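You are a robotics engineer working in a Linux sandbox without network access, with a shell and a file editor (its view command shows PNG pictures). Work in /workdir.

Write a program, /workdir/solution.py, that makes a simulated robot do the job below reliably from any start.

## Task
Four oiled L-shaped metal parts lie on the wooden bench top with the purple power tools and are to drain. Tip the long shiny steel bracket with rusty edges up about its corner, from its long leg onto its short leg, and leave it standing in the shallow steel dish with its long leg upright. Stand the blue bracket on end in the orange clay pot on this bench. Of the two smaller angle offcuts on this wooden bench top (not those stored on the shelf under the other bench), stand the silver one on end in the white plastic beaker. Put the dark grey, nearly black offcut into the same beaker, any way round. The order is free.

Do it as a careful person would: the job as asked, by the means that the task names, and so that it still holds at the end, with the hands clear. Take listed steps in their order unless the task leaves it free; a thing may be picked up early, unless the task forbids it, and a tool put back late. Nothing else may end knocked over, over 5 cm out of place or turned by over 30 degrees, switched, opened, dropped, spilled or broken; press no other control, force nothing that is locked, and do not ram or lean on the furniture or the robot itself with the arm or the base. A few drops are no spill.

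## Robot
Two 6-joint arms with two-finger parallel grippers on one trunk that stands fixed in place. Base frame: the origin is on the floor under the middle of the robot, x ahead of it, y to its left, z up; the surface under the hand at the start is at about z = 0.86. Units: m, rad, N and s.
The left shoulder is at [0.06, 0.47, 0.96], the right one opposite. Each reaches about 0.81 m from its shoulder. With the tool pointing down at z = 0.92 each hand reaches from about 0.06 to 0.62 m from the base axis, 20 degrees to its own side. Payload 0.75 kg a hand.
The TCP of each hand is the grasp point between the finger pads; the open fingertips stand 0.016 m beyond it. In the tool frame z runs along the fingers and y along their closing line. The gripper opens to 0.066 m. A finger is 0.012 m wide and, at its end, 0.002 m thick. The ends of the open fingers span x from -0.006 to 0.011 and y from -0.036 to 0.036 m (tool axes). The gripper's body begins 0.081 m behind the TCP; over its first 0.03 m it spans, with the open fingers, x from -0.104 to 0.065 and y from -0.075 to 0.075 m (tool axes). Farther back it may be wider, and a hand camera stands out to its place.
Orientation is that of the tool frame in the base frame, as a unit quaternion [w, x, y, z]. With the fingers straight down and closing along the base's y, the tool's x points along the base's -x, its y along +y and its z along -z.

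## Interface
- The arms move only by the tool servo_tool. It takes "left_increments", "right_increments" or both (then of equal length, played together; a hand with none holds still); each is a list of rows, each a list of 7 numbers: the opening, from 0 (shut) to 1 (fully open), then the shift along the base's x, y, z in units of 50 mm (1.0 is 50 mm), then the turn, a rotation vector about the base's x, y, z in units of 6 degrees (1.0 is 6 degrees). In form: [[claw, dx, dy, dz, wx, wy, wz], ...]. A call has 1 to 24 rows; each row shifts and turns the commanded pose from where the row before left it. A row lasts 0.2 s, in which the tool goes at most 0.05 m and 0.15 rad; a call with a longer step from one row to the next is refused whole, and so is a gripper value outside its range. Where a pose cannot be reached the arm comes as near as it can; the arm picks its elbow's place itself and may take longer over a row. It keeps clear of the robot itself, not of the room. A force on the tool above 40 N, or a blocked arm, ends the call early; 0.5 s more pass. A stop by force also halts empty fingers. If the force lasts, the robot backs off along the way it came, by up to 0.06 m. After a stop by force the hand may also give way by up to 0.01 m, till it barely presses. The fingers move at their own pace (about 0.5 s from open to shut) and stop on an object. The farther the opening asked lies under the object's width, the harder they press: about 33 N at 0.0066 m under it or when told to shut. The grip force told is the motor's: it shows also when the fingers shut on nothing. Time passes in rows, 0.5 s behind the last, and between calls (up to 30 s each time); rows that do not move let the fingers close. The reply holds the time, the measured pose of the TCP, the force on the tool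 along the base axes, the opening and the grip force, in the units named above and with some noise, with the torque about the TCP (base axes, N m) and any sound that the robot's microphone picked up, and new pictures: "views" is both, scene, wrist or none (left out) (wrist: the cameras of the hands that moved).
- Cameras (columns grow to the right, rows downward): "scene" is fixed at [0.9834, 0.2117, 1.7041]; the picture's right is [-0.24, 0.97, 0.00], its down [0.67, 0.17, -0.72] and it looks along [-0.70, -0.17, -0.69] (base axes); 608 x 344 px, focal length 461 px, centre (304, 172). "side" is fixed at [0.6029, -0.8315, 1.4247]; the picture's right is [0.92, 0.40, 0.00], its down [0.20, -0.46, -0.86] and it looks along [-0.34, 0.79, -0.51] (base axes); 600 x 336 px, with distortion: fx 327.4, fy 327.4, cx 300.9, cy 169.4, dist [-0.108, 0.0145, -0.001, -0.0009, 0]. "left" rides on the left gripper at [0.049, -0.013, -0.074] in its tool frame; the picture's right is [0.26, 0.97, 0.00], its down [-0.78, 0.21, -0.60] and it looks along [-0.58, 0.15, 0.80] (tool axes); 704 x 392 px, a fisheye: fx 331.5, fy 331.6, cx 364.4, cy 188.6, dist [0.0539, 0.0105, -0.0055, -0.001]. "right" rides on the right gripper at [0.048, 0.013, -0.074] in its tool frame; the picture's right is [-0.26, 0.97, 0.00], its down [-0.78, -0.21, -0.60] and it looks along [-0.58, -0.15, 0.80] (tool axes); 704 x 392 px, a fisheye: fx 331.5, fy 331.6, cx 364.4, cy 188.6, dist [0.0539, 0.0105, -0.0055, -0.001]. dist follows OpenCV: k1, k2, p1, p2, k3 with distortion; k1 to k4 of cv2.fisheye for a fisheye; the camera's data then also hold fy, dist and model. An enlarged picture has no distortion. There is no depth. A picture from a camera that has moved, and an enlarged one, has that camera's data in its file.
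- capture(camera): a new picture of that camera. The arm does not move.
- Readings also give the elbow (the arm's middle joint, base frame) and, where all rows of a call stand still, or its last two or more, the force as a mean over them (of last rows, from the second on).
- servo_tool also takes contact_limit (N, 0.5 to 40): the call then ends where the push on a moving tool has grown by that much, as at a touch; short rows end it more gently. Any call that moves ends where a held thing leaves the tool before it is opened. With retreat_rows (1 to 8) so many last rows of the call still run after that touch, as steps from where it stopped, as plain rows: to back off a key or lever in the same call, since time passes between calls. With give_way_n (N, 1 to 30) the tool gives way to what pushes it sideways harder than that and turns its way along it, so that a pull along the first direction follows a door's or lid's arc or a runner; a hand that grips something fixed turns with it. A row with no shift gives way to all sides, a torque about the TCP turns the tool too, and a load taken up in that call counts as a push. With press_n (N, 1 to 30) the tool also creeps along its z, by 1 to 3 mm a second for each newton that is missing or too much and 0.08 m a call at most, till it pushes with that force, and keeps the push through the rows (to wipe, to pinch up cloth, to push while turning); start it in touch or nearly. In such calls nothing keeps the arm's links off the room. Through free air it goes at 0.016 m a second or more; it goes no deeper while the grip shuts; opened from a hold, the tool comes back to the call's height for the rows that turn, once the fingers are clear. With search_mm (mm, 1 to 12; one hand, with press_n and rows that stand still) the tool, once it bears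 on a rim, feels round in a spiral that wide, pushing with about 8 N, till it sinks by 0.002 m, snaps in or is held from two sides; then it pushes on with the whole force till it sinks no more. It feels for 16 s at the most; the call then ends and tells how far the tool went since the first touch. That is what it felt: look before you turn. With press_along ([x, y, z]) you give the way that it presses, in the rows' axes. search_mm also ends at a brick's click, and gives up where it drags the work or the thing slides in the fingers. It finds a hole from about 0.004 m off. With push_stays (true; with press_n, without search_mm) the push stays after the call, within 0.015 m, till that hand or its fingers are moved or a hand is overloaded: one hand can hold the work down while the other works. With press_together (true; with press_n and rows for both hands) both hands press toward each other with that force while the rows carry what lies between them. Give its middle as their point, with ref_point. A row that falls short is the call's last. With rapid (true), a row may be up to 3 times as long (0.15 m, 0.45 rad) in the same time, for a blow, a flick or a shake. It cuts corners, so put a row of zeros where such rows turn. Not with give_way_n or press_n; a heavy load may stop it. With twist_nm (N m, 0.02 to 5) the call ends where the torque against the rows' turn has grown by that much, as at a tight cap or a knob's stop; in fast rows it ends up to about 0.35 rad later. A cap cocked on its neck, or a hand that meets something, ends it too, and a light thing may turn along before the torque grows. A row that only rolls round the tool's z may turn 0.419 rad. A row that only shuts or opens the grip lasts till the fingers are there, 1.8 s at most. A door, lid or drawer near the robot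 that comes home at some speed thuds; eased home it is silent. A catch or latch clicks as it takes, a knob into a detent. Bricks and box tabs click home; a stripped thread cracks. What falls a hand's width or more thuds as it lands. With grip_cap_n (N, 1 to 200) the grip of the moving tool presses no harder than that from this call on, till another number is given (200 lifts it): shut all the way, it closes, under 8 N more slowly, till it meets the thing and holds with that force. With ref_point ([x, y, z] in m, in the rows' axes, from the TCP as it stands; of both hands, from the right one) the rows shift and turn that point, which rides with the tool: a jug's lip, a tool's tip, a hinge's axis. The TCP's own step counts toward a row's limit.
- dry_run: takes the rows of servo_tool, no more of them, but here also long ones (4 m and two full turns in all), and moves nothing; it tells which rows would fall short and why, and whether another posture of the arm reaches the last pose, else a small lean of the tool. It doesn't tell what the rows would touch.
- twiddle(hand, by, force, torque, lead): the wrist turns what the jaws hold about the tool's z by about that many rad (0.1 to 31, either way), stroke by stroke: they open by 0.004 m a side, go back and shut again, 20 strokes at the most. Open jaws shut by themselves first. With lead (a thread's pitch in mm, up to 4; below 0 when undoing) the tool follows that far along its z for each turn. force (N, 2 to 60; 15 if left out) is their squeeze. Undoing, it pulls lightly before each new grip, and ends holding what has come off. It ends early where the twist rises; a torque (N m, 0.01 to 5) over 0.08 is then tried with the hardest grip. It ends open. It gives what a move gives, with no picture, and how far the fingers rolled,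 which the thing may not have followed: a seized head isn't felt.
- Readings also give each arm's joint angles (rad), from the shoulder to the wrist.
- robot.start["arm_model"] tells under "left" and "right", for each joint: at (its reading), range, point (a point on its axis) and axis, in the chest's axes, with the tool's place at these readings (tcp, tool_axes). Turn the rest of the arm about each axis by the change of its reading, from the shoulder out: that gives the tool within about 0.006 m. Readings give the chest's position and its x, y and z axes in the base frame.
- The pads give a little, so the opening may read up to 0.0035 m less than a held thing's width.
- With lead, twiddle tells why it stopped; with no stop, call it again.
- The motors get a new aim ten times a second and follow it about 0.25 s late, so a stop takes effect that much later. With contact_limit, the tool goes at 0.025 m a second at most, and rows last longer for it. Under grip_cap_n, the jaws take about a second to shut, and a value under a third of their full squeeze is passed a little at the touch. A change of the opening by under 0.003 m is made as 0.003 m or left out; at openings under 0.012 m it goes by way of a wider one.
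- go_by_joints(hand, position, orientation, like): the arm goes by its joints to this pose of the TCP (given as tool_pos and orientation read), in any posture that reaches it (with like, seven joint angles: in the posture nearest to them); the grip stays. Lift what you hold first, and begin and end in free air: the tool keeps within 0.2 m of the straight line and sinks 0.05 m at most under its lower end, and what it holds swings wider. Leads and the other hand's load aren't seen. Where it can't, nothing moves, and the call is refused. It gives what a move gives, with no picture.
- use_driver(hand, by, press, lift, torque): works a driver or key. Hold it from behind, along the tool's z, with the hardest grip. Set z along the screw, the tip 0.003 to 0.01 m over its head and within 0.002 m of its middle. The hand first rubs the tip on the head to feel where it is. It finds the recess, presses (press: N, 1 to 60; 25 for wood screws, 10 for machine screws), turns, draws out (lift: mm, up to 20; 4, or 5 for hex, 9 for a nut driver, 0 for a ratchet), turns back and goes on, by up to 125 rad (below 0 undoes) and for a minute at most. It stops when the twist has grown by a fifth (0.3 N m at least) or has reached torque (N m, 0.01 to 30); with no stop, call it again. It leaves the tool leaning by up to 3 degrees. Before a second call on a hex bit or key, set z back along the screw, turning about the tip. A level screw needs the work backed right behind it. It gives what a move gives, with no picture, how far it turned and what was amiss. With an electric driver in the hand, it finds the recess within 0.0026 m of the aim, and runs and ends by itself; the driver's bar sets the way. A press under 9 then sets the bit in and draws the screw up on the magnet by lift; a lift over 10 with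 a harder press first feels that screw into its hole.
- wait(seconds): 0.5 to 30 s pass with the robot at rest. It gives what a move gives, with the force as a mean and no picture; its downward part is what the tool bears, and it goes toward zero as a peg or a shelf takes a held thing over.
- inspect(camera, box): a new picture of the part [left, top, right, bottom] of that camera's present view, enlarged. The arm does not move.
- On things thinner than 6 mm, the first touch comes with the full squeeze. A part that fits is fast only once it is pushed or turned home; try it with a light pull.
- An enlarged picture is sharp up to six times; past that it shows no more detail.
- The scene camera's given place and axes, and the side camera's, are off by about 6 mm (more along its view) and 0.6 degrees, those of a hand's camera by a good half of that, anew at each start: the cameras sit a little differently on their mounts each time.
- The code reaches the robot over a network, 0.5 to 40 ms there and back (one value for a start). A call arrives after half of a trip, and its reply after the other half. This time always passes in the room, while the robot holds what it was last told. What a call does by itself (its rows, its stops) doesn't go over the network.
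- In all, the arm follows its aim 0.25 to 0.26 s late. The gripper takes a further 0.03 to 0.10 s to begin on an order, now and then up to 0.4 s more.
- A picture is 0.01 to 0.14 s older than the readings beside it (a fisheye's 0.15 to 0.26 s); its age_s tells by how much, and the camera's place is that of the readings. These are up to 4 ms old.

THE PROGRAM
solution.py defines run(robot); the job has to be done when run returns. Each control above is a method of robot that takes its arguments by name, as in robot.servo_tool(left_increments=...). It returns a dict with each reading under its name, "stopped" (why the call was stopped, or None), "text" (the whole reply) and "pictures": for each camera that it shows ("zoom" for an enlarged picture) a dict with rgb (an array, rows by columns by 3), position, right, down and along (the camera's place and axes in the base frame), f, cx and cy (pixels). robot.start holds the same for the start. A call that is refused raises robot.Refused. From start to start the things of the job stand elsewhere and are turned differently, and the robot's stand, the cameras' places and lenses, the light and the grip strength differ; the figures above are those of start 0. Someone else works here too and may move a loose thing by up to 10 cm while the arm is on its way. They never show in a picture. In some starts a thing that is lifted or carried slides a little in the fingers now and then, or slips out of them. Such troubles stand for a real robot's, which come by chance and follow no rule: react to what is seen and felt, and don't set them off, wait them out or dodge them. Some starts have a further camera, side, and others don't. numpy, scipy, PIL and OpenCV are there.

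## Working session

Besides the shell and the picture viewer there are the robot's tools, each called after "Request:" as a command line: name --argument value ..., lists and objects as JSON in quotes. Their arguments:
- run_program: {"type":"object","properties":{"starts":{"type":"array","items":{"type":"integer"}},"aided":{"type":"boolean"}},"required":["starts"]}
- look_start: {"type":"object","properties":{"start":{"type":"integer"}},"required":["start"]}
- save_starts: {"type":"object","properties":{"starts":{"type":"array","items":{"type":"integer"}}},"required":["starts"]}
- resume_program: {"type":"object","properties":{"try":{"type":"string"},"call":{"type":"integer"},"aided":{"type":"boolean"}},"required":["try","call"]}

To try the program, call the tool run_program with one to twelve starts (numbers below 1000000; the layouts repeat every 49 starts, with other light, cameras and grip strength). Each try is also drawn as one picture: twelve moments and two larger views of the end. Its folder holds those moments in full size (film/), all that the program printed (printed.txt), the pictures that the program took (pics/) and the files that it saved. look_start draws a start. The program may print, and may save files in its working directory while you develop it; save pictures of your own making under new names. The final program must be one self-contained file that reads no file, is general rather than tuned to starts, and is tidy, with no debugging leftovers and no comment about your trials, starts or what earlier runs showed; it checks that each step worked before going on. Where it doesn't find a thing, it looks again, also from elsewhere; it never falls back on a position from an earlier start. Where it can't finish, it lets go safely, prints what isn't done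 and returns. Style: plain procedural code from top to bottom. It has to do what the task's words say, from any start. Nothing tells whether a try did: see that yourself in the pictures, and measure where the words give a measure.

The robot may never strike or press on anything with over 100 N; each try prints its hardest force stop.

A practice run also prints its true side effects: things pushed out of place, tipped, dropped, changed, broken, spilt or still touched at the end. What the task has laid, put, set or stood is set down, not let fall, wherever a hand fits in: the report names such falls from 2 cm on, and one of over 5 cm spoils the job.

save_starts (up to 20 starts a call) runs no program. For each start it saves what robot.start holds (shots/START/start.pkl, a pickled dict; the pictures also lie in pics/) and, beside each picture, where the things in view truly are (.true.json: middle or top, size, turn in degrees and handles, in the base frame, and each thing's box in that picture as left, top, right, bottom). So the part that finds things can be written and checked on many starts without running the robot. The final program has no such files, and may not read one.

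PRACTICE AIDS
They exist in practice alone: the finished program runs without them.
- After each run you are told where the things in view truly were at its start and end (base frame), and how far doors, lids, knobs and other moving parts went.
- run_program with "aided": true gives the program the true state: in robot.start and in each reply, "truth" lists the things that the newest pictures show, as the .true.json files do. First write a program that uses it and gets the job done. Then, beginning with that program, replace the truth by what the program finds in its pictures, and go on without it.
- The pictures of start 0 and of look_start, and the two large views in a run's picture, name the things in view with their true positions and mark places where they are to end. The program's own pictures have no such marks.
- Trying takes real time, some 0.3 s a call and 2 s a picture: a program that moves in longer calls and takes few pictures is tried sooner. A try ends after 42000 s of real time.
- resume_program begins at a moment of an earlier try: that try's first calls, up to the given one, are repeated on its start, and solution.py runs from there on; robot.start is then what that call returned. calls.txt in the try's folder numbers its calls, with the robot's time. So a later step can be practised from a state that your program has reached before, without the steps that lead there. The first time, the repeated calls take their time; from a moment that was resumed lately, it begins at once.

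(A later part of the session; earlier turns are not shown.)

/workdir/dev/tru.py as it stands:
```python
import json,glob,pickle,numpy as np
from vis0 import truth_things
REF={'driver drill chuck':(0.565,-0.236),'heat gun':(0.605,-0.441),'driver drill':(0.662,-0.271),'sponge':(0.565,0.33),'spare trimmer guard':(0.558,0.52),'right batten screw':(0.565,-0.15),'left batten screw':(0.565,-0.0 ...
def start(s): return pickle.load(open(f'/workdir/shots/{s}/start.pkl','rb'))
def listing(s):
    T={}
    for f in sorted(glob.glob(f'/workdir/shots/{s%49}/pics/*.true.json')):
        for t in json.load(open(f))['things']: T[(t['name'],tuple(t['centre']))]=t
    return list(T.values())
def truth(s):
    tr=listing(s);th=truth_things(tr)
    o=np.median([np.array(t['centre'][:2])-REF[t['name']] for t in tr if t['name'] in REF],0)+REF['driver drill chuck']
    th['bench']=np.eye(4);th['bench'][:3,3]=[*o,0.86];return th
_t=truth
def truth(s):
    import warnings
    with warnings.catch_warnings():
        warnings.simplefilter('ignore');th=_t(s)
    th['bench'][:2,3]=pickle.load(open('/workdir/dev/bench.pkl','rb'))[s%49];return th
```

```bash
cd /workdir; cat src/4_plan.py
```

```text
# ---------------------------------------------------------------- clearance and reach

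def tool_spheres():
    """The gripper as spheres (x, y, z, radius), and points on one finger."""
    spheres = []
    for frame, half, _ in blocks(GRIPPER):
        radius = half.min()
        points = block_points([(frame, half - radius, 0)], 1.3 * radius)
        spheres.append(np.column_stack([points, np.full(len(points), 1.2 * radius + 0.002)]))
    finger = []
    for z in (0.0165, 0.011, 0.005, -0.002, -0.010, -0.019, -0.030, -0.042, -0.056, -0.070):
        x0, x1, y0, y1 = finger_section(z)
        finger.append(grid([x0, x1] if z > 0 else [x0, (x0 + x1) / 2, x1], [y0, y1], [z]))
    return np.vstack(spheres), np.vstack(finger)


BODY, FINGER_POINTS = tool_spheres()


def obstacles(w, hand, but=()):
    """The boxes and the cups that a hand has to keep clear of."""
    solids = blocks(OUTFIT, where(w, "bench")) + blocks(STAND)
    for other in HANDS:
        if hand and other != hand:
            solids += [(frame, half, rounding + 0.02)
                       for frame, half, rounding in arm_solids(w, other)]
    names = [name for name in w.things if name not in but and not w.things[name].hand]
    for name in names:
        if name in PARTS:
            solids += part_blocks(name, where(w, name))
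    return Record(solids=solids, cups=[(name, where(w, name)) for name in names if name in CUPS])


def distance(room, points, radii=0.0):
    """For each set of points, how near it comes to an obstacle (up to 4 cm)."""
    low, high = points.min(-2) - np.max(radii) - 0.04, points.max(-2) + np.max(radii) + 0.04
    best = np.full(len(points), 0.04)
    for solid in room.solids:
        reach = np.abs(solid[0][:3, :3]) @ solid[1] + solid[2]
        near = ((low < solid[0][:3, 3] + reach) & (high > solid[0][:3, 3] - reach)).all(-1)
        if near.any():
            gaps = block_distance([solid], points[near]) - radii
            best[near] = np.minimum(best[near], gaps.min(-1))
    for name, frame in room.cups:
        near = ((low < frame[:3, 3] + (0.06, 0.06, 0.14)) & (high > frame[:3, 3] - 0.06)).all(-1)
        if near.any():
            gaps = wall_distance(name, frame, points[near]) - radii
            best[near] = np.minimum(best[near], gaps.min(-1))
    return best


def hand_clearance(room, hand, tools, opening):
    finger = FINGER_POINTS + (0, opening / 2, 0)
    fingers = apply(tools, np.vstack([finger, finger * (1, -1, 1)]))
    body = apply(tools, BODY[:, :3])
    wrist, elbow = apply(tools, (0, 0, -WRIST)), forward(hand, inverse(hand, tools))[1]
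    forearm = wrist[:, None] + (elbow - wrist)[:, None] * np.linspace(0, 0.7, 6)[:, None]
    return np.min([distance(room, fingers), distance(room, body, BODY[:, 3]),
                   distance(room, forearm, 0.042),
                   (body[..., 2] - BODY[:, 3]).min(-1) - BENCH_Z + 0.003,
                   np.where(fingers[..., 2].min(-1) < BENCH_Z - 0.006, -1, 1)], 0)


def tightness(clearance):
    """The cost of a narrow gap."""
    return np.where(clearance < 0.002, np.inf, 8 * ramp(clearance, 0.016, 0) ** 3)


def strain(joints):
    """The cost of being near a joint's limit, a straight wrist or a stretched arm."""
    margin = np.minimum(joints - JOINT_LOW, JOINT_HIGH - joints)
    cost = 1.5 * (ramp(margin, 0.25, 0) ** 2).sum(-1) + 3 * ramp(joints[..., 2], STRETCHED, 0.6)
    return np.where(margin.min(-1) < 0, np.inf, cost)


def sequence_costs(w, room, hand, sequences, opening):
    """The cost of each row of tool poses that the arm is to pass through in turn."""
    joints = joints_for(w, hand, sequences)
    costs = strain(joints).max(-1)
    costs[np.abs(np.diff(joints, axis=1)).max((1, 2), initial=0) > 1.2] = np.inf
    for failed in w.arms[hand].failed:
        costs += 1.5 * (np.abs(joints - failed).max(-1) < 0.15).any(-1)
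    clearance = np.full(len(costs), 0.04)
    for k in range(sequences.shape[1]):
        live = np.isfinite(costs) & (clearance >= 0.002)
        if live.any():
            gaps = hand_clearance(room, hand, sequences[live, k], opening)
            clearance[live] = np.minimum(clearance[live], gaps)
    return costs + tightness(clearance)


def fall_risk(w, places):
    """How badly a part might land if it slipped out there: off the bench, in a cup, or hard."""
    risk = 3 * ramp(edge_margin(w, places), 0.11, 0.0) + ramp(places[..., 2] - BENCH_Z, 0.08, 0.35)
    for cup in set(CUPS) & set(w.things):
        risk += ramp(norm(places[..., :2] - where(w, cup)[:2, 3], axis=-1), 0.11, 0.06)
    return risk


def cups_nearby(w, hand, tool):
    """The cups that the hand or its load could touch at a pose if they had been moved."""
    spheres, load = np.vstack([BODY, np.append(FINGERTIP, 0.03)]), load_of(w, hand)
    if load:
        held = apply(inv(grip_on(w, load)), CORNERS[load])
        spheres = np.vstack([spheres, np.pad(held, ((0, 0), (0, 1)))])
    points, radii, cups = apply(tool, spheres[:, :3]), spheres[:, 3], []
    for cup in [cup for cup in CUPS if cup in w.things]:
        top = BENCH_Z + (0.17 if contents(w, cup) else CUPS[cup].profile[-1][1])
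        near = norm(points[:, :2] - where(w, cup)[:2, 3], axis=1) - radii < 0.15
        cups += [cup] * (near & (points[:, 2] - radii < top)).any().item()
    return cups


def in_hand_view(points):
    """Whether a hand's camera sees points that are given in the tool's frame."""
    ray = points - HAND_CAMERA
    angle = np.arctan2(-ray[..., 0], ray[..., 2])
    return (angle > 9 * DEG) & (angle < 65 * DEG)


# ---------------------------------------------------------------- grips and placings

def foot_frame(name, gripped):
    """A frame in the middle of the end that a part will stand on, with z toward the grip."""
    _, b, width, _ = PARTS[name]
    if name in BRACKETS:
        return pose(turn(1, np.pi / 2), (0, 0, b / 2))
    end = np.sign(gripped[1])
    return pose(turn(0, -end * np.pi / 2), (0.013, -end * width / 2, 0.013))


def hover_height(cup):
    return CUPS[cup].profile[-1][1] - CUPS[cup].seat + (0.016 if cup == "dish" else 0.025)


def release_opening(width):
    return min(width + (0.026 if width > 0.01 else 0.013), FULL_OPENING)


def withdrawn(tools):
    """Where the opened hand goes from a part that it has stood up."""
    return raised(tools @ pose(position=(0, 0, -0.03)), 0.025)


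def stand_costs(w, hand, name, stood, grips, width):
    """The cost of standing a part in each of these poses in its cup's frame, with each grip."""
    cup, foot = GOAL[name], foot_frame(name, grips[0, :3, 3])
    parts, lift = where(w, cup) @ stood, hover_height(cup)
    room = obstacles(w, None, [name] + [cup] * (name in BRACKETS))
    fit = np.min([distance(room, apply(raised(parts, height), PART_POINTS[name]))
                  for height in (0, lift / 2, lift)], 0)
    costs = tightness(fit + (0.004 if cup == "beaker" else 0))[:, None]
    costs = costs + 1.5 * ~in_hand_view(apply(inv(grips), foot[:3, 3]))
    good = np.isfinite(costs)
    if good.any():
        tools = (parts[:, None] @ grips)[good]
        stages = [raised(tools, lift), raised(tools, lift / 2), tools, withdrawn(tools)]
        costs[good] += sequence_costs(w, obstacles(w, None, [name]), hand, np.stack(stages, 1),
                                      release_opening(width))
        costs[good] += 0.08 * np.abs(joints_for(w, hand, tools) - w.arms[hand].aim).sum(-1)
    return costs


def placings(w, hand, name, grips, width):
    """For each grip on one end of a part, the cost of the best way to stand the part in its
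    cup, and the part's pose there in the cup's frame."""
    cup = GOAL[name]
    offsets = np.zeros((1, 3))
    if cup == "beaker":   # two parts share it
        offsets = 0.021 * turn(2, np.arange(8) * np.pi / 4)[..., 0]
    feet = pose(turn(2, np.arange(0, 360, 10) * DEG)[:, None], offsets + CUPS[cup].seat * UP)
    stood = feet.reshape(-1, 4, 4) @ inv(foot_frame(name, grips[0, :3, 3]))
    costs = stand_costs(w, hand, name, stood, grips, width)
    return costs.min(0), stood[costs.argmin(0)]


def pinches(name, frame, for_standing):
    """Grips on the faces of a leg that points up, as the tool's poses in the part's frame,
    and their costs. To stand a part on end, it is taken at one end with the hand leaning."""
    tools, costs = [np.zeros((0, 4, 4))], [np.zeros(0)]
    for leg, normal in enumerate((2, 0)):
        for sign in (-1, 1) if abs(frame[2, normal]) < 0.25 else ():
            corners = apply(frame, block_points(part_blocks(name)[leg:leg + 1], 1))
            inward = sign * unit(np.cross(UP, frame[:3, normal]))
            length, deepest = np.ptp(corners @ inward), min(np.ptp(corners[:, 2]) - 0.009, 0.026)
            if for_standing:
                lean, inset, short = grid(np.arange(15, 51, 5) * DEG, [0.015, 0.009], [0.0]).T
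                along = inset - length / 2 + 0.012 * np.sin(lean)
                costs.append(0.7 * (inset < 0.01) + 1.5 * ramp(lean, 40 * DEG, 10 * DEG))
            else:
                lean, share, short = grid(np.arange(-50, 51, 5) * DEG, [-0.25, 0, 0.25],
                                          [0, 0.005, 0.01]).T
                along = share * length + 0.008 * np.sin(lean)
                costs.append(2 * np.abs(share) + lean ** 2 + 100 * short)
            points = corners.mean(0) + np.outer(along, inward)
            points[:, 2] = corners[:, 2].max() - deepest + short + 0.0055 * np.abs(np.sin(lean))
            tools.append(tool_pose(points, np.arctan2(inward[1], inward[0]), lean))
    return inv(frame) @ np.concatenate(tools), np.concatenate(costs)


def above(tools):
    """The pose from which a hand comes straight down onto a grip."""
    return raised(tools, np.maximum(BENCH_Z + 0.066 - apply(tools, FINGERTIP)[..., 2], 0.04))


def approach_costs(w, hand, name, frame, tools, width):
    """For each pose that grips a part that lies so, its cost and the opening to come down with."""
    room = obstacles(w, None, [name])
    room.solids += part_blocks(name, frame)
    sequences = np.stack([tools, raised(tools, 0.02), above(tools)], 1)
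    openings = width + np.array([0.022, 0.013] if width > 0.01 else [0.027, 0.017])
    costs = np.array([sequence_costs(w, room, hand, sequences, opening) for opening in openings])
    return costs.min(0), openings[costs.argmin(0)]


def tipping_holds(name, frame):
    """Where the fingers can close across a part near one end, so that it swivels between them:
    the point and the closing direction in the part's frame, the width there, and a cost."""
    a, _, width, t = PARTS[name]
    frame = levelled(name, frame)
    if name in BRACKETS:
        axis, across = ((0, 1, 0), width) if abs(frame[2, 1]) < 0.3 else ((0, 0, 1), t)
        return [((a - inset, 0, t / 2), axis, across, cost)
                for inset, cost in ((0.024, 0.0), (0.016, 0.8))]
    if frame[2, 0] < -0.5 and frame[2, 2] < -0.5:
        axis, across = unit(np.array([1, 0, -1])), a * np.sqrt(2)
        return [((a / 2, end * (width / 2 - 0.014), a / 2), axis, across, 0.0) for end in (-1, 1)]
    return []


def tipping_arc(name, frame, point, axis, slide, shares):
    """A part's poses as it is tipped upright about its far end, which may slide a little;
    the angles by which it has turned then, and the direction in which it tips."""
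    along = frame[:3, :3] @ foot_frame(name, point)[:3, 2]
    axis = unit(frame[:3, :3] @ axis * (1, 1, 0))
    ahead, corners = np.cross(axis, UP), apply(frame, CORNERS[name])
    low = corners[corners[:, 2] < corners[:, 2].min() + 0.0015]
    total = np.arctan2(-along @ ahead, along[2])
    angles = np.asarray(shares) * total
    slid = slide * (np.sin(total - angles) - np.sin(total))
    six = np.hstack([np.outer(slid, ahead), np.outer(angles, axis)])
    return twist(six, low[(low @ ahead).argmax()]) @ frame, angles, ahead


def swivel_point(lean, on_top):
    """The point between the fingers about which a part swivels; for one that lies flat on
    the top, it is at the corner of the fingertips that touches the top."""
    return FINGERTIP + np.multiply.outer(on_top * np.tanh(lean / (8 * DEG)), (0.004, 0, 0)) \
        - (0, 0, 0.0025 if on_top else 0.007)


def tipping_tools(points, angles, ahead, facing, first, last, anchor=None):
    """The poses of the hand that tips a part, for stacks of first and last leans. The part
    swivels first, while its weight helps most; then the hand turns along with it."""
    first, last = np.asarray(first)[..., None], np.asarray(last)[..., None]
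    leans = last + facing * np.minimum(np.maximum(angles[-1] - angles, 0), facing * (first - last))
    if anchor is None:
        anchor = swivel_point(first, points[0, 2] < BENCH_Z + 0.012)
    return tool_pose(points, np.arctan2(facing * ahead[1], facing * ahead[0]), leans, anchor)


def cost_of(plan):
    return plan.cost if plan else np.inf


def cheapest(plans):
    return min(plans, key=cost_of, default=None)


def best_tipping(w, hand, name, frame, placing_costs):
    """The best way to tip a part upright and to carry it so into its cup, or None."""
    leans, room, best = np.arange(-60, 61, 10) * DEG, obstacles(w, None, [name]), None
    for slide in (0.0, 0.04, 0.08):
        for point, axis, width, extra in tipping_holds(name, frame):
            if np.cross(foot_frame(name, point)[:3, 2], frame[2, :3]) @ axis < 0:
                axis = np.negative(axis)
            parts, angles, ahead = tipping_arc(name, frame, point, axis, slide, np.arange(7) / 6)
            if abs(frame[2, :3] @ axis) > 0.25 or abs(height_of(name, parts[-1])) > 0.012:
                continue
            swept = np.concatenate([parts[2:], raised(parts[-1:], 0.02)])
            gaps = distance(room, apply(swept, PART_POINTS[name]))
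            overhang = edge_margin(w, apply(parts[-1], foot_frame(name, point)[:3, 3])) < 0.005
            base = extra + tightness(gaps.min() - 0.004)
            base += 150 * slide + 6 * overhang if name == "steel" else 8 * slide + 1.5 * overhang
            points = apply(parts, point)
            for facing in (1, -1):
                if base >= cost_of(best):
                    break
                ends = tipping_tools(points, angles, ahead, facing, leans, leans)
                finish = placing_costs(inv(parts[-1]) @ ends[:, -1], width)
                start, openings = approach_costs(w, hand, name, frame, ends[:, 0], width)
                swivel = angles[-1] - facing * (leans[:, None] - leans)
                costs = base + start[:, None] + finish + (0.5 + 30 * slide) * swivel
                costs += 2 * ramp(swivel, 50 * DEG, 90 * DEG) ** 2
                costs += ramp(np.abs(leans), 40 * DEG, 60 * DEG) ** 2
                possible = (swivel > -5 * DEG) & (swivel < angles[-1] + DEG)
                possible &= (np.abs(leans) < 51 * DEG)[:, None]
                i, j = np.nonzero(possible & (costs < cost_of(best)))
                if not len(i):
                    continue
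                tools = tipping_tools(points, angles, ahead, facing, leans[i], leans[j])
                sequences = np.concatenate([tools, raised(tools[:, -1:], 0.02)], 1)
                costs = costs[i, j] + sequence_costs(w, room, hand, sequences, width)
                k = costs.argmin()
                if costs[k] < cost_of(best):
                    best = Record(cost=costs[k], hand=hand, name=name, kind="tip", width=width,
                                  grip=inv(frame) @ tools[k, 0], opening=openings[i[k]],
                                  point=point, axis=axis, slide=slide, facing=facing,
                                  first=leans[i[k]], last=leans[j[k]])
    return best


def best_pick(w, hand, name, frame, known):
    """The best way for a hand to take a part that lies so and stand it in its cup, or None.
    The costs of placing are remembered in known."""
    def placing_costs(grips, width):
        key = (hand, name, *np.round(grips[0, :3, :3].ravel(), 1), *np.round(grips[0, :3, 3], 2))
        if key not in known:
            known[key] = placings(w, hand, name, grips, width)[0]
        return known[key]

    places = np.array([frame, where(w, GOAL[name])])[:, :2, 3]
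    if norm(places - SHOULDER[hand][:2], axis=1).max() > 0.82:
        return None
    if tipping_holds(name, frame):
        return best_tipping(w, hand, name, frame, placing_costs)
    (grips, extra), width, best = pinches(name, levelled(name, frame), True), PARTS[name][3], None
    if not len(grips):
        return None
    costs, openings = approach_costs(w, hand, name, frame, frame @ grips, width)
    for k in np.argsort(costs + extra):
        if costs[k] + extra[k] + 0.8 >= cost_of(best):
            break
        cost = costs[k] + extra[k] + placing_costs(grips[k:k + 1], width)[0]
        if cost < cost_of(best):
            best = Record(cost=cost, hand=hand, name=name, kind="stand", width=width,
                          grip=grips[k], opening=openings[k])
    return best


def free_spots(w, name, frame):
    """Poses like this one all over the bare top, with room around them, the nearest first."""
    (x0, y0), (x1, y1) = FREE_TOP
    x, y, yaw = grid(np.arange(x0 + 0.03, x1, 0.03), np.arange(y0 + 0.18, y1 - 0.05, 0.035),
                     np.arange(-180, 180, 20) * DEG).T
    middle = apply(frame, middle_of(name)) * (1, 1, 0)
    places = apply(where(w, "bench"), np.column_stack([x, y, 0 * x])) * (1, 1, 0)
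    spots = pose(turn(2, yaw), places) @ pose(position=-middle) @ frame
    effort = 3 * norm(places - middle, axis=1) + 0.3 * np.abs(yaw)
    good = (edge_margin(w, apply(spots, CORNERS[name])).min(1) > 0.012) & (effort < 2)
    gaps = distance(obstacles(w, None, [name]), apply(spots[good], PART_POINTS[name][::2]))
    good[good] = gaps > 0.022
    effort += 0.8 * ramp(edge_margin(w, places), 0.09, 0.03)
    order = np.argsort(effort[good])
    return spots[good][order], effort[good][order]


def edge_grips(name, frame):
    """Grips across a bracket's long leg near its centre of mass, and their costs."""
    a, b, _, t = PARTS[name]
    offset, facing, lean = grid([-0.015, 0, 0.015, 0.03], [0, np.pi], np.arange(-45, 46, 9) * DEG).T
    points = apply(frame, np.outer(a * a / (2 * (a + b - t)) + offset, (1, 0, 0)) + (0, 0, t / 2))
    tools = tool_pose(points, np.arctan2(frame[1, 0], frame[0, 0]) + facing, lean,
                      swivel_point(lean, points[:, 2].max() < BENCH_Z + 0.012))
    return inv(frame) @ tools, 0.5 + 40 * np.abs(offset) + 2 * lean ** 2


def lifting_ways(w, name):
    """The best few ways for each hand to lift a part as it lies, as plans without a place."""
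    frame, ways = where(w, name), []
    kinds = [(*pinches(name, levelled(name, frame), False), PARTS[name][3], 4 * (name == "steel"))]
    if name in BRACKETS and abs(frame[2, 1]) < 0.3 and abs(frame[2, 0]) < 0.7:
        kinds.append((*edge_grips(name, frame), PARTS[name][2], 0))
    for grips, extra, width, more in kinds:
        for hand in HANDS if len(grips) else ():
            costs, openings = approach_costs(w, hand, name, frame, frame @ grips, width)
            costs += extra + more
            for _ in range(4):
                k = costs.argmin()
                if np.isfinite(costs[k]):
                    ways.append(Record(cost=costs[k], hand=hand, name=name, kind="shift",
                                       width=width, grip=grips[k], opening=openings[k]))
                costs[np.abs(grips - grips[k]).max((1, 2)) < 0.2] = np.inf
    return ways


def laying_strain(w, hand, tools):
    return strain(joints_for(w, hand, np.stack([tools, above(tools)]))).max(0)


def laying_cost(w, plan, spot, grip):
    return approach_costs(w, plan.hand, plan.name, spot, (spot @ grip)[None], plan.width)[0][0]


def best_shift(w, name, known):
    """The best way to lay a part where a hand can take it better, or None."""
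    ways = lifting_ways(w, name)
    spots, effort = free_spots(w, name, levelled(name, where(w, name)))
    if not ways or not len(spots):
        return None
    lay = np.array([way.cost + laying_strain(w, way.hand, spots @ way.grip) for way in ways])
    order = np.argsort(effort + lay.min(0) + 1.5 * w.random.random(len(spots)))
    best = None
    for count, k in enumerate(order[:200]):
        if not np.isfinite(lay[:, k].min()) or (best and count > (25 if best.then < 3 else 70)):
            break
        then = cheapest(best_pick(w, hand, name, spots[k], known) for hand in HANDS)
        for j in np.argsort(lay[:, k])[:5] if then else ():
            way, cost = ways[j], ways[j].cost + then.cost + effort[k]
            if np.isfinite(lay[j, k]) and cost < cost_of(best):
                cost += laying_cost(w, way, spots[k], way.grip)
                if cost < cost_of(best):
                    best = Record(**{**vars(way), "cost": cost}, spot=spots[k], then=then.cost)
    return best


def spot_aside(w, plan):
    """The nearest place where the held part can be put down on the top, or None. A bracket that
    has been tipped would swivel if it were held level, so it is rather left standing."""
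    hand, name = plan.hand, plan.name
    wanted = 4 if plan.kind == "tip" else 0
    grip, here = grip_on(w, name), apply(where(w, name), middle_of(name))
    best, spot = np.inf, None
    for rank, rotation in enumerate(resting_poses(name)):
        rest = pose(position=(*here[:2], BENCH_Z)) @ template(name, rotation)[0]
        spots, effort = free_spots(w, name, rest)
        if not len(spots):
            continue
        effort = effort + laying_strain(w, hand, spots @ grip) + 3 * (rank != wanted)
        for k in np.argsort(effort)[:40]:
            if effort[k] < best:
                cost = effort[k] + laying_cost(w, plan, spots[k], grip)
                if cost < best:
                    best, spot = cost, spots[k]
    return spot


def bears_another(w, name, names):
    """Whether one of these parts has fallen onto the named one."""
    solids = part_blocks(name, where(w, name))
    return any(block_distance(solids, apply(where(w, other), PART_POINTS[other])).min() < 0.008
               and is_propped(w, other, where(w, other)) for other in names if other != name)


def next_plan(w, names):
    """What to do next: stand a part that is easy to take, or else lay one better."""
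    known, free = {}, [name for name in names if not bears_another(w, name, names)]
    if 0 < len(free) < len(names) and (first := next_plan(w, free)):
        return first
    best = cheapest(best_pick(w, hand, name, where(w, name), known)
                    for name in names for hand in HANDS)
    if cost_of(best) < 5:
        return best
    shift = cheapest(best_shift(w, name, known) for name in names)
    return shift if cost_of(shift) + 1.5 < cost_of(best) else best
```

```bash
cd /workdir; cat dev/sum.sh dev/pr.sh dev/plan49.py dev/devrun.py; diff <(cat src/*.py) dev/sol.py | head
```

```text
#!/bin/sh
# compact summary of runs: sh dev/sum.sh 016
for d in /workdir/runs/$1_start*; do b=$(basename $d); echo "== $b"; sh /workdir/dev/pr.sh $b 0 3000 | grep -E 'NOSIDE|STOP|!!|\] pick|MOVED|Not done|END|TEXT|Trace|Error' | sed -E 's/ (pot|beaker|dish|silver|dark|blue|steel)\([^)]*\)//g; s/the commanded pose.*//; s/ cpu [0-9.]+//' | cut -c1-130 | awk '/\] pick/{printf "%s:%s %s %s %s; ",$1,$5,$6,substr($7,1,1),$8; p=1; next}{if(p)print ""; p=0; print}'; done
#!/bin/sh
# pr.sh run [from] [to] : compact log
grep -v '^$' /workdir/runs/$1/printed.txt | python3 -c "
import sys,re
out=[];watch=[]
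for l in sys.stdin:
    l=l.rstrip()
    if l.startswith('      sup ') or ' park ' in l or l.startswith('   TEXT') and 'stopped' in l or l.startswith('Setback'): continue
    if ' obs ' in l: watch=re.findall(r\"'(\w+)'\",l)
    if l.startswith('      post'):
        it=re.findall(r'(\w+)\(([^)]*)\)',l);l='      '+' '.join('%s(%s)'%(n,v) for n,v in it if n in watch or max(abs(float(x)) for x in v.split()[:3])>7)
    l=re.sub(r'np\.\w+\(([^)]*)\)',r'\1',l).replace(\"'\",'')
    l=re.sub(r' +',' ',l)
    if l.startswith(' ') and out and '!!' not in l and 'STOP' not in l: out[-1]+=l
    else: out.append(l)
for i,l in enumerate(out):
    if ${2:-0}<=i<${3:-900} and not ('travel' in l and '!!' not in l and ${4:-1}): print(i,l[:250])
"
from viz import *
import tru,time
def world(s):
    st=tru.start(s);w=S.new_world(Fake(st))
    for n,T in tru.truth(s).items(): S.set_thing(w,n,T,[0]*6)
    return w
def sim(s,w=None):
    w=w or world(s)
    left=list(S.PARTS);out=[];t=time.time()
    for k in range(10):
        if not left: break
        p=S.next_plan(w,left)
        if not p: out.append('NONE:'+','.join(left));break
        if p.kind=='shift': S.set_thing(w,p.name,p.spot,[0]*6);out.append('SHIFT %s %s %.1f'%(p.name,p.hand[0],p.cost));continue
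        if p.kind=='tip':
            F=S.where(w,p.name);parts,an,ah=S.tipping_arc(p.name,F,p.point,p.axis,p.slide,[0,1.]);T=S.tipping_tools(S.apply(parts,p.point),an,ah,p.facing,p.first,p.last)[-1];g=S.inv(parts[-1])@T
            d='f%d %d>%d s%d'%(p.facing,round(p.first/S.DEG),round(p.last/S.DEG),p.slide*100)
        else: g=p.grip;d='l%d'%round(np.degrees(np.arccos(-p.grip[2,2])))
        c,stood=S.placings(w,p.hand,p.name,g[None],p.width)
        if not np.isfinite(c[0]): out.append('NOPLACE '+p.name);break
        S.set_thing(w,p.name,S.where(w,S.GOAL[p.name])@stood[0],[0]*6);left.remove(p.name);out.append('%s %s %.1f/%.1f %s'%(p.name,p.hand[0],p.cost,c[0],d))
    print(s,'%.0fs'%(time.time()-t),' | '.join(out),flush=True);return w
if __name__=='__main__':
    for s in eval(sys.argv[1]): sim(s)
import sys;sys.path.insert(0,'/workdir/dev')
import numpy as np,pickle,time,copy,cv2,traceback,json,os
import sol as S, viz
NM={'gate bracket':'steel','powder coated bracket':'blue','steel parts dish':'dish','clay pot':'pot','plastic beaker':'beaker','angle offcut':'off'}
OPT=json.load(open('/workdir/dev/opt.json'))
class Proxy:
    def __init__(s,r): s._r=r;s.start=r.start;s.Refused=r.Refused;s.n=0;s.t=0;s.truth={};s.log=[];s.note(r.start)
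    def note(s,r):
        s.t=r.get('t',s.t)
        if r.get('pictures') and 'truth' in r: s.fresh=[t for t in r['truth'] if t['name'] in NM and t['centre'][2]>0.8];s.acc+=s.fresh
    acc=[]
    def __getattr__(s,k):
        f=getattr(s._r,k)
        def g(**kw):
            r=f(**kw);s.n+=1;s.note(r);s.log.append((s.n,k,kw,{a:b for a,b in r.items() if a not in('pictures','truth')}))
            if r.get('stopped'): print('   STOPPED call',s.n,r['stopped'])
            extra=[l for l in r.get('text','').split('\n') if l and not l.startswith(('left','right','t:','chest','stops so'))]
            if extra and k=='servo_tool': print('   TEXT',s.n,' / '.join(extra)[:300])
            return r
        return g
def errs(w,acc):
    out=[]
    for n in w.things:
        if n=='bench': continue
        F=S.where(w,n);c=S.apply(F,S.middle_of(n)) if n in S.PARTS else S.apply(F,(0,0,S.CUPS[n].profile[-1][1]/2))
        ts=[t for t in acc if NM[t['name']]==(n if n not in('silver','dark') else 'off')]
        if not ts: continue
        t=min(ts,key=lambda t:np.linalg.norm(np.array(t['centre'])-c));e=(c-t['centre'])*1000
        s='%s(%.0f %.0f %.0f'%(n,*e)
        if n in S.PARTS:
            ax=S.long_axis(n,F)
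            if abs(ax[2])<0.5: s+=' y%.0f'%((np.degrees(np.arctan2(ax[1],ax[0]))-t['yaw']+90)%180-90)
            if t['tilt'] or abs(F[2,2])<0.999: s+=' t%.0f/%d'%(np.degrees(np.arccos(np.clip(F[2,2],-1,1))),t['tilt'])
        out.append(s+')')
    return ' '.join(out)
def snap(w):
    d={k:v for k,v in vars(w).items() if k!='robot'};d['reply']={k:v for k,v in w.reply.items() if k not in('pictures','truth')};return copy.deepcopy(d)
def run(robot):
    R=Proxy(robot)
    if OPT.get('noside') and int(round(sum(robot.start['left_tool_pos'])*1e4))%OPT['noside']==0: print('NOSIDE');R.start=dict(R.start,pictures={k:v for k,v in R.start['pictures'].items() if k!='side'})
    cnt=[0];t0=time.time()
    def wrap(name):
        f=getattr(S,name)
        def g(w,*a,**k):
            d=[x if isinstance(x,str) else ('%s %s %s c%.1f'%(x.kind,x.name,x.hand,x.cost) if hasattr(x,'kind') else None) for x in a]
            print('[%d t%.0f] %s'%(R.n,R.t,name),*[x for x in d if x]);t=time.process_time()
            try: r=f(w,*a,**k)
            except S.Setback as e: print('    !! %s: %s'%(name,e));raise
            if name in('settle','touch_down','travel'):
                h=a[0];T=a[1];P=a[2] if len(a)>2 and isinstance(a[2],np.ndarray) else S.FINGERTIP
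                print('      off',np.round((S.apply(S.where(w,h),P)-S.apply(T,P))*1000,1),'lag',np.round((S.apply(S.where(w,h),P)-S.apply(S.tool_at(w,h,w.arms[h].aim),P))*1000,1),'w %.4f'%w.reply[h+'_width'],'F',w.reply[h+'_wrist_force'],'calls->',R.n)
            if name=='next_plan': print('      cpu %.0f'%(time.process_time()-t), {k:(np.round(v,3) if np.ndim(v)==0 and not isinstance(v,str) else v) for k,v in vars(r).items() if np.ndim(v)==0 and k in('first','last','slide','facing','opening','then')} if r else None)
            return r
        setattr(S,name,g)
    for n in OPT['wrap']:
        if hasattr(S,n): wrap(n)
    obs=S.observe;tv=S.take_views
    def take_views(*a,**k): R.acc=[];return tv(*a,**k)
    def observe(w,views,watched=(),*a,**k):
        i=cnt[0];cnt[0]+=1;t=time.process_time();pre=errs(w,R.acc)
        pickle.dump((snap(w),[(v.camera,v.picture) for v in views],watched,R.acc),open('obs_%02d.pkl'%i,'wb'))
        moved.clear()
        try: obs(w,views,watched,*a,**k)
        finally:
            print('[%d t%.0f] obs %d'%(R.n,R.t,i),list(watched),*(['MOVED',moved] if moved else []),'cpu %.1f'%(time.process_time()-t),' '.join('%.2f/%.2f'%S.support(w,views,n) for n in watched if n in w.things))
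            if R.acc: print('      post',errs(w,R.acc))
            for n in watched:
                if n in S.BRACKETS and n in w.things and R.acc:
                    F=S.where(w,n);ts=[t for t in R.acc if NM[t['name']]==n]
                    if ts and w.things[n].hand or ts and S.height_of(n,F)<.004: print('      corner',np.round((ts[-1]['centre']-F[:3,:3]@S.middle_of(n)-S.BENCH_Z*S.UP)*1000).astype(int),*(['grip',np.round(S.apply(S.grip_on(w,n),S.FINGERTIP)*1000).astype(int)] if w.things[n].hand else []))
                if n in S.PARTS and n in w.things and abs(S.long_axis(n,S.where(w,n))[2])>.3: print('      up %.0f'%np.degrees(np.arccos(min(1,abs(S.long_axis(n,S.where(w,n))[2])))))
            viz.tile([viz.draw(w,v) for v in views],'obs_%02d.jpg'%i,3)
    moved=[];bp=S.better_pose
    def better_pose(w,views,name,watched):
        r=bp(w,views,name,watched)
        if r is not None: moved.append(name)
        return r
    S.better_pose=better_pose
    S.observe=observe;S.take_views=take_views
    try:
        if OPT['mode']=='survey': w=S.new_world(R);S.survey(w);print('final',errs(w,R.start.get('truth') and [t for t in R.start['truth'] if t['name'] in NM and t['centre'][2]>0.8] or []));print({k:np.round(w.x[S.SLOT[k]]*(1000 if 'joints' not in k else 57.3),1) for k in S.SPREAD if k not in S.COLOUR})
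        elif OPT['mode']=='resume':
            import t6
            w,V,wa,_=t6.load(*OPT['from']);obs(w,V,wa);w.robot=R;w.reply=robot.start
            for h,a in w.arms.items(): a.__dict__.setdefault('push',a.slack)
            exec(OPT['do'],dict(vars(S),w=w))
        else: S.run(R)
    except Exception: print(traceback.format_exc())
    pickle.dump(R.log,open('log.pkl','wb'))
    print('END calls',R.n,'t',R.t,'real %.0f'%(time.time()-t0),'\n'*3000)
```

```bash
cd /workdir/dev; export OMP_NUM_THREADS=1 OPENBLAS_NUM_THREADS=1; (python plan49.py 'range(0,25)' > o1.txt 2>&1 &) ; timeout 560 python plan49.py 'range(25,49)' > o2.txt 2>&1; sleep 15; cat o1.txt o2.txt | grep -E 'NONE|NOPLACE|Error|Trace|SHIFT' | cut -c1-220; wc -l o1.txt o2.txt
```

```text
0 30s steel r 0.7/0.3 f1 40>-30 s0 | dark l 3.9/0.4 l30 | silver r 5.1/1.9 l30 | SHIFT blue r 9.3 | SHIFT blue r 3.3 | blue l 3.0/0.9 f1 -30>-50 s0
1 34s silver l 2.3/0.3 l45 | SHIFT steel r 2.3 | steel r 0.8/0.3 f1 20>-40 s0 | SHIFT dark r 4.3 | dark l 2.6/0.6 l50 | SHIFT blue r 7.4 | blue l 3.4/1.0 f1 -30>-50 s0
2 23s dark l 3.8/1.4 l30 | steel r 3.9/1.8 f-1 30>40 s0 | SHIFT silver r 4.1 | silver l 2.8/0.8 l50 | SHIFT blue r 3.3 | blue l 2.3/0.8 f-1 -40>-20 s0
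3 7s steel r 1.8/0.3 f1 -20>-50 s0 | silver l 2.3/0.4 l45 | dark l 2.6/0.7 l45 | SHIFT blue r 6.4 | blue l 3.8/0.8 f-1 -40>-40 s0
4 23s dark l 2.3/0.4 l45 | SHIFT steel r 2.8 | steel r 1.0/0.3 f1 40>-30 s0 | SHIFT blue l 3.9 | blue l 3.4/0.7 f1 30>20 s0 | SHIFT silver l 4.1 | silver l 2.8/0.8 l45
5 15s dark l 3.7/1.3 l30 | silver l 4.5/1.1 l30 | SHIFT steel r 2.2 | steel r 0.8/0.3 f1 20>-40 s0 | SHIFT blue l 4.1 | blue l 2.9/0.8 f-1 -40>-30 s0
6 12s blue l 3.0/0.7 f1 0>-30 s0 | SHIFT steel r 2.2 | steel r 0.7/0.2 f1 20>-40 s0 | SHIFT dark l 3.6 | dark l 2.3/0.4 l45 | SHIFT silver l 3.8 | silver l 2.4/0.4 l50
7 10s dark l 2.3/0.4 l40 | silver l 3.5/1.3 l35 | SHIFT steel r 3.0 | steel r 1.3/0.1 f1 30>0 s0 | SHIFT blue l 6.0 | blue l 2.8/0.8 f1 30>20 s0
8 10s dark l 2.3/0.3 l45 | silver l 2.6/0.7 l50 | SHIFT steel r 4.0 | steel r 1.2/0.3 f1 -10>-40 s0 | SHIFT blue l 6.3 | blue l 1.7/0.9 f1 -10>-40 s0
9 3s blue l 1.5/1.0 f1 10>-40 s0 | dark l 2.3/0.3 l45 | silver l 3.9/1.7 l35 | SHIFT steel l 5.5 | steel r 1.6/0.2 f1 30>10 s0
10 7s dark l 2.3/0.4 l45 | silver l 2.8/0.5 l50 | SHIFT steel r 2.1 | steel r 1.0/0.3 f1 0>-40 s0 | SHIFT blue l 3.4 | blue l 2.0/0.9 f1 -20>-50 s0
11 21s steel r 2.3/0.3 f-1 -40>-30 s0 | SHIFT silver r 4.2 | silver l 2.3/0.4 l40 | SHIFT dark r 4.5 | dark l 4.0/1.8 l35 | SHIFT blue l 6.2 | blue l 4.2/2.5 f1 -20>-60 s0
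12 29s SHIFT steel r 2.2 | steel r 0.8/0.1 f1 40>-10 s0 | SHIFT blue l 2.7 | blue l 1.3/0.6 f1 20>-20 s0 | SHIFT dark r 3.6 | dark l 2.4/0.4 l40 | SHIFT silver r 3.9 | silver l 2.6/0.6 l45
13 39s steel r 1.6/0.2 f-1 -30>-10 s0 | dark l 3.5/0.5 l35 | SHIFT silver r 3.9 | silver l 2.6/0.6 l50 | SHIFT blue r 3.8 | blue l 3.2/0.7 f1 40>20 s0
14 7s silver l 2.3/0.3 l40 | dark l 3.4/1.2 l35 | steel r 3.9/0.1 f1 0>0 s0 | SHIFT blue l 3.4 | blue l 2.8/0.9 f1 -30>-50 s0
15 5s steel r 1.3/0.3 f1 10>-20 s0 | silver l 2.3/0.3 l45 | dark l 2.5/0.6 l45 | SHIFT blue l 2.3 | blue l 1.5/1.0 f1 0>-40 s0
16 16s SHIFT steel r 2.5 | steel r 0.9/0.3 f1 10>-40 s0 | SHIFT blue l 3.8 | blue l 2.1/0.7 f1 40>20 s0 | SHIFT dark l 4.1 | dark l 2.8/0.6 l35 | SHIFT silver l 4.2 | silver l 2.8/0.8 l50
17 31s silver l 2.8/0.6 l35 | steel r 0.9/0.3 f1 10>-40 s0 | SHIFT dark l 3.9 | dark l 2.6/0.6 l45 | SHIFT blue r 4.0 | blue l 3.3/0.7 f1 30>20 s0
18 9s dark l 2.3/0.4 l40 | silver l 4.3/1.2 l30 | SHIFT blue l 2.3 | blue l 1.4/1.1 f1 10>-40 s0 | SHIFT steel r 2.4 | steel r 1.2/0.3 f1 -10>-40 s0
19 14s silver l 2.7/0.5 l35 | dark l 4.5/1.2 l30 | SHIFT steel r 6.5 | steel r 1.6/0.3 f1 -20>-50 s0 | SHIFT blue l 7.0 | blue l 5.0/2.8 f-1 -10>50 s8
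25 23s SHIFT steel r 2.3 | steel r 1.1/0.2 f1 -10>-40 s0 | SHIFT dark l 3.8 | dark l 2.3/0.4 l40 | SHIFT silver l 4.0 | silver l 2.7/0.7 l45 | SHIFT blue l 3.3 | blue l 1.7/0.9 f1 -10>-40 s0
26 27s SHIFT steel r 3.4 | steel r 0.7/0.3 f1 30>-40 s0 | SHIFT dark l 3.8 | dark l 2.3/0.4 l40 | SHIFT silver l 4.4 | silver l 2.9/0.8 l40 | SHIFT blue l 4.9 | blue l 2.6/0.8 f1 -30>-50 s0
27 11s steel r 1.0/0.1 f-1 -40>-10 s0 | silver l 4.0/1.4 l30 | SHIFT blue l 2.3 | blue l 1.9/0.3 f1 -10>-40 s0 | SHIFT dark l 4.0 | dark l 2.6/0.7 l45
28 8s dark l 2.3/0.4 l45 | silver l 2.7/0.8 l50 | SHIFT blue l 2.7 | blue l 1.8/0.8 f1 -10>-40 s0 | SHIFT steel l 5.6 | steel r 1.5/0.3 f1 -20>-50 s0
29 15s steel r 0.8/1.2 f1 40>-20 s0 | SHIFT blue l 1.7 | blue l 1.4/0.7 f1 10>-30 s0 | SHIFT dark l 3.8 | dark l 2.3/0.3 l40 | SHIFT silver l 4.1 | silver l 2.6/0.6 l45
30 5s silver l 2.8/0.6 l35 | dark l 3.4/0.5 l50 | steel r 4.4/1.8 f-1 40>50 s0 | SHIFT blue l 5.0 | blue l 1.8/0.8 f1 50>20 s0
31 20s steel r 1.2/0.3 f1 -10>-40 s0 | SHIFT dark r 4.1 | dark l 2.3/0.4 l40 | SHIFT silver l 4.1 | silver l 2.5/0.5 l45 | SHIFT blue r 6.0 | blue l 2.8/0.8 f-1 -40>-30 s0
33 13s silver l 2.3/0.3 l40 | SHIFT steel r 3.5 | steel r 0.9/0.4 f1 20>-40 s0 | SHIFT dark l 4.0 | dark l 2.6/0.6 l45 | SHIFT blue l 4.7 | blue l 1.9/0.9 f1 -10>-40 s0
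34 26s SHIFT steel r 1.8 | steel r 0.6/0.2 f1 30>-40 s0 | SHIFT blue l 2.5 | blue l 1.2/0.7 f1 40>-20 s0 | SHIFT dark l 3.5 | dark l 2.3/0.4 l45 | SHIFT silver r 4.0 | silver l 2.5/0.6 l45
35 7s steel r 1.5/0.1 f1 20>0 s0 | silver l 2.3/0.4 l45 | dark l 2.5/0.5 l45 | SHIFT blue l 2.8 | blue l 1.6/0.7 f1 50>10 s0
36 11s steel r 0.7/0.2 f1 30>-40 s0 | SHIFT blue l 2.6 | blue l 1.3/1.0 f1 20>-40 s0 | SHIFT silver r 3.9 | silver l 2.3/0.4 l45 | SHIFT dark r 5.3 | dark l 2.5/0.6 l45
37 23s SHIFT steel r 2.6 | steel r 0.9/0.2 f1 50>0 s0 | SHIFT blue r 3.6 | blue r 2.1/2.8 f1 30>-60 s0 | SHIFT silver r 4.6 | silver l 2.3/0.4 l40 | SHIFT dark r 4.3 | dark l 3.0/0.7 l50
38 27s dark l 2.3/0.4 l45 | SHIFT steel r 2.1 | steel r 1.0/0.3 f1 0>-40 s0 | SHIFT blue r 2.9 | blue l 2.5/0.9 f1 -30>-50 s0 | SHIFT silver r 3.8 | silver l 2.5/0.6 l45
39 16s dark l 2.4/0.4 l40 | SHIFT silver l 4.0 | silver l 2.7/0.8 l45 | SHIFT blue l 3.8 | blue l 1.8/0.8 f1 50>20 s0 | SHIFT steel r 5.3 | steel r 1.2/0.3 f1 -10>-40 s0
40 13s silver l 2.3/0.4 l40 | SHIFT steel r 1.9 | steel r 0.8/0.3 f1 20>-40 s0 | SHIFT dark l 4.2 | dark l 2.6/0.6 l45 | SHIFT blue r 2.9 | blue l 1.7/0.9 f1 -10>-40 s0
41 12s steel r 4.1/1.8 f-1 40>50 s0 | SHIFT dark l 3.8 | dark l 2.3/0.4 l40 | SHIFT silver l 4.0 | silver l 2.6/0.7 l50 | SHIFT blue l 4.0 | blue l 2.7/1.1 f1 -30>-50 s0
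42 11s steel r 1.7/0.2 f-1 -40>-20 s0 | dark l 2.3/0.4 l40 | SHIFT silver l 3.9 | silver l 2.6/0.6 l45 | SHIFT blue l 4.0 | blue l 2.4/0.8 f1 -30>-50 s0
43 5s steel r 1.6/0.2 f-1 -40>-20 s0 | dark l 2.3/0.4 l45 | silver l 4.1/1.8 l35 | SHIFT blue l 2.6 | blue l 2.2/0.8 f1 -10>-30 s0
44 11s steel r 0.9/0.3 f1 0>-40 s0 | SHIFT blue l 3.2 | blue l 1.4/0.8 f1 50>-30 s0 | SHIFT silver r 3.9 | silver l 2.3/0.4 l40 | SHIFT dark l 3.9 | dark l 2.4/0.5 l50
45 15s SHIFT blue l 3.3 | blue l 1.5/1.0 f1 50>-40 s4 | SHIFT steel r 3.2 | steel r 1.6/0.3 f-1 -40>-20 s0 | SHIFT dark l 3.7 | dark l 2.3/0.4 l40 | SHIFT silver l 3.9 | silver l 2.6/0.7 l50
46 4s steel r 2.1/0.3 f1 -20>-50 s0 | dark l 2.3/0.3 l45 | silver l 2.8/0.8 l40 | SHIFT blue l 2.0 | blue l 1.4/1.0 f1 10>-40 s0
47 6s silver l 2.2/0.3 l45 | steel r 3.3/0.3 f-1 -40>-40 s0 | SHIFT blue l 3.5 | blue l 2.2/0.7 f1 40>20 s0 | SHIFT dark l 3.9 | dark l 2.6/0.6 l45
48 22s SHIFT steel r 2.0 | steel r 0.8/0.3 f1 20>-40 s0 | SHIFT blue l 2.6 | blue l 1.3/1.0 f1 20>-40 s0 | SHIFT dark r 3.6 | dark l 2.4/0.4 l40 | SHIFT silver r 3.7 | silver l 2.5/0.6 l45
  20 o1.txt
  24 o2.txt
  44 total
```

```bash
cd /workdir/dev; sleep 100; wc -l o1.txt; cat o1.txt o2.txt | grep -cE 'NONE|NOPLACE|Error|Trace'; pgrep -f plan49
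```

```text
25 o1.txt
0
```

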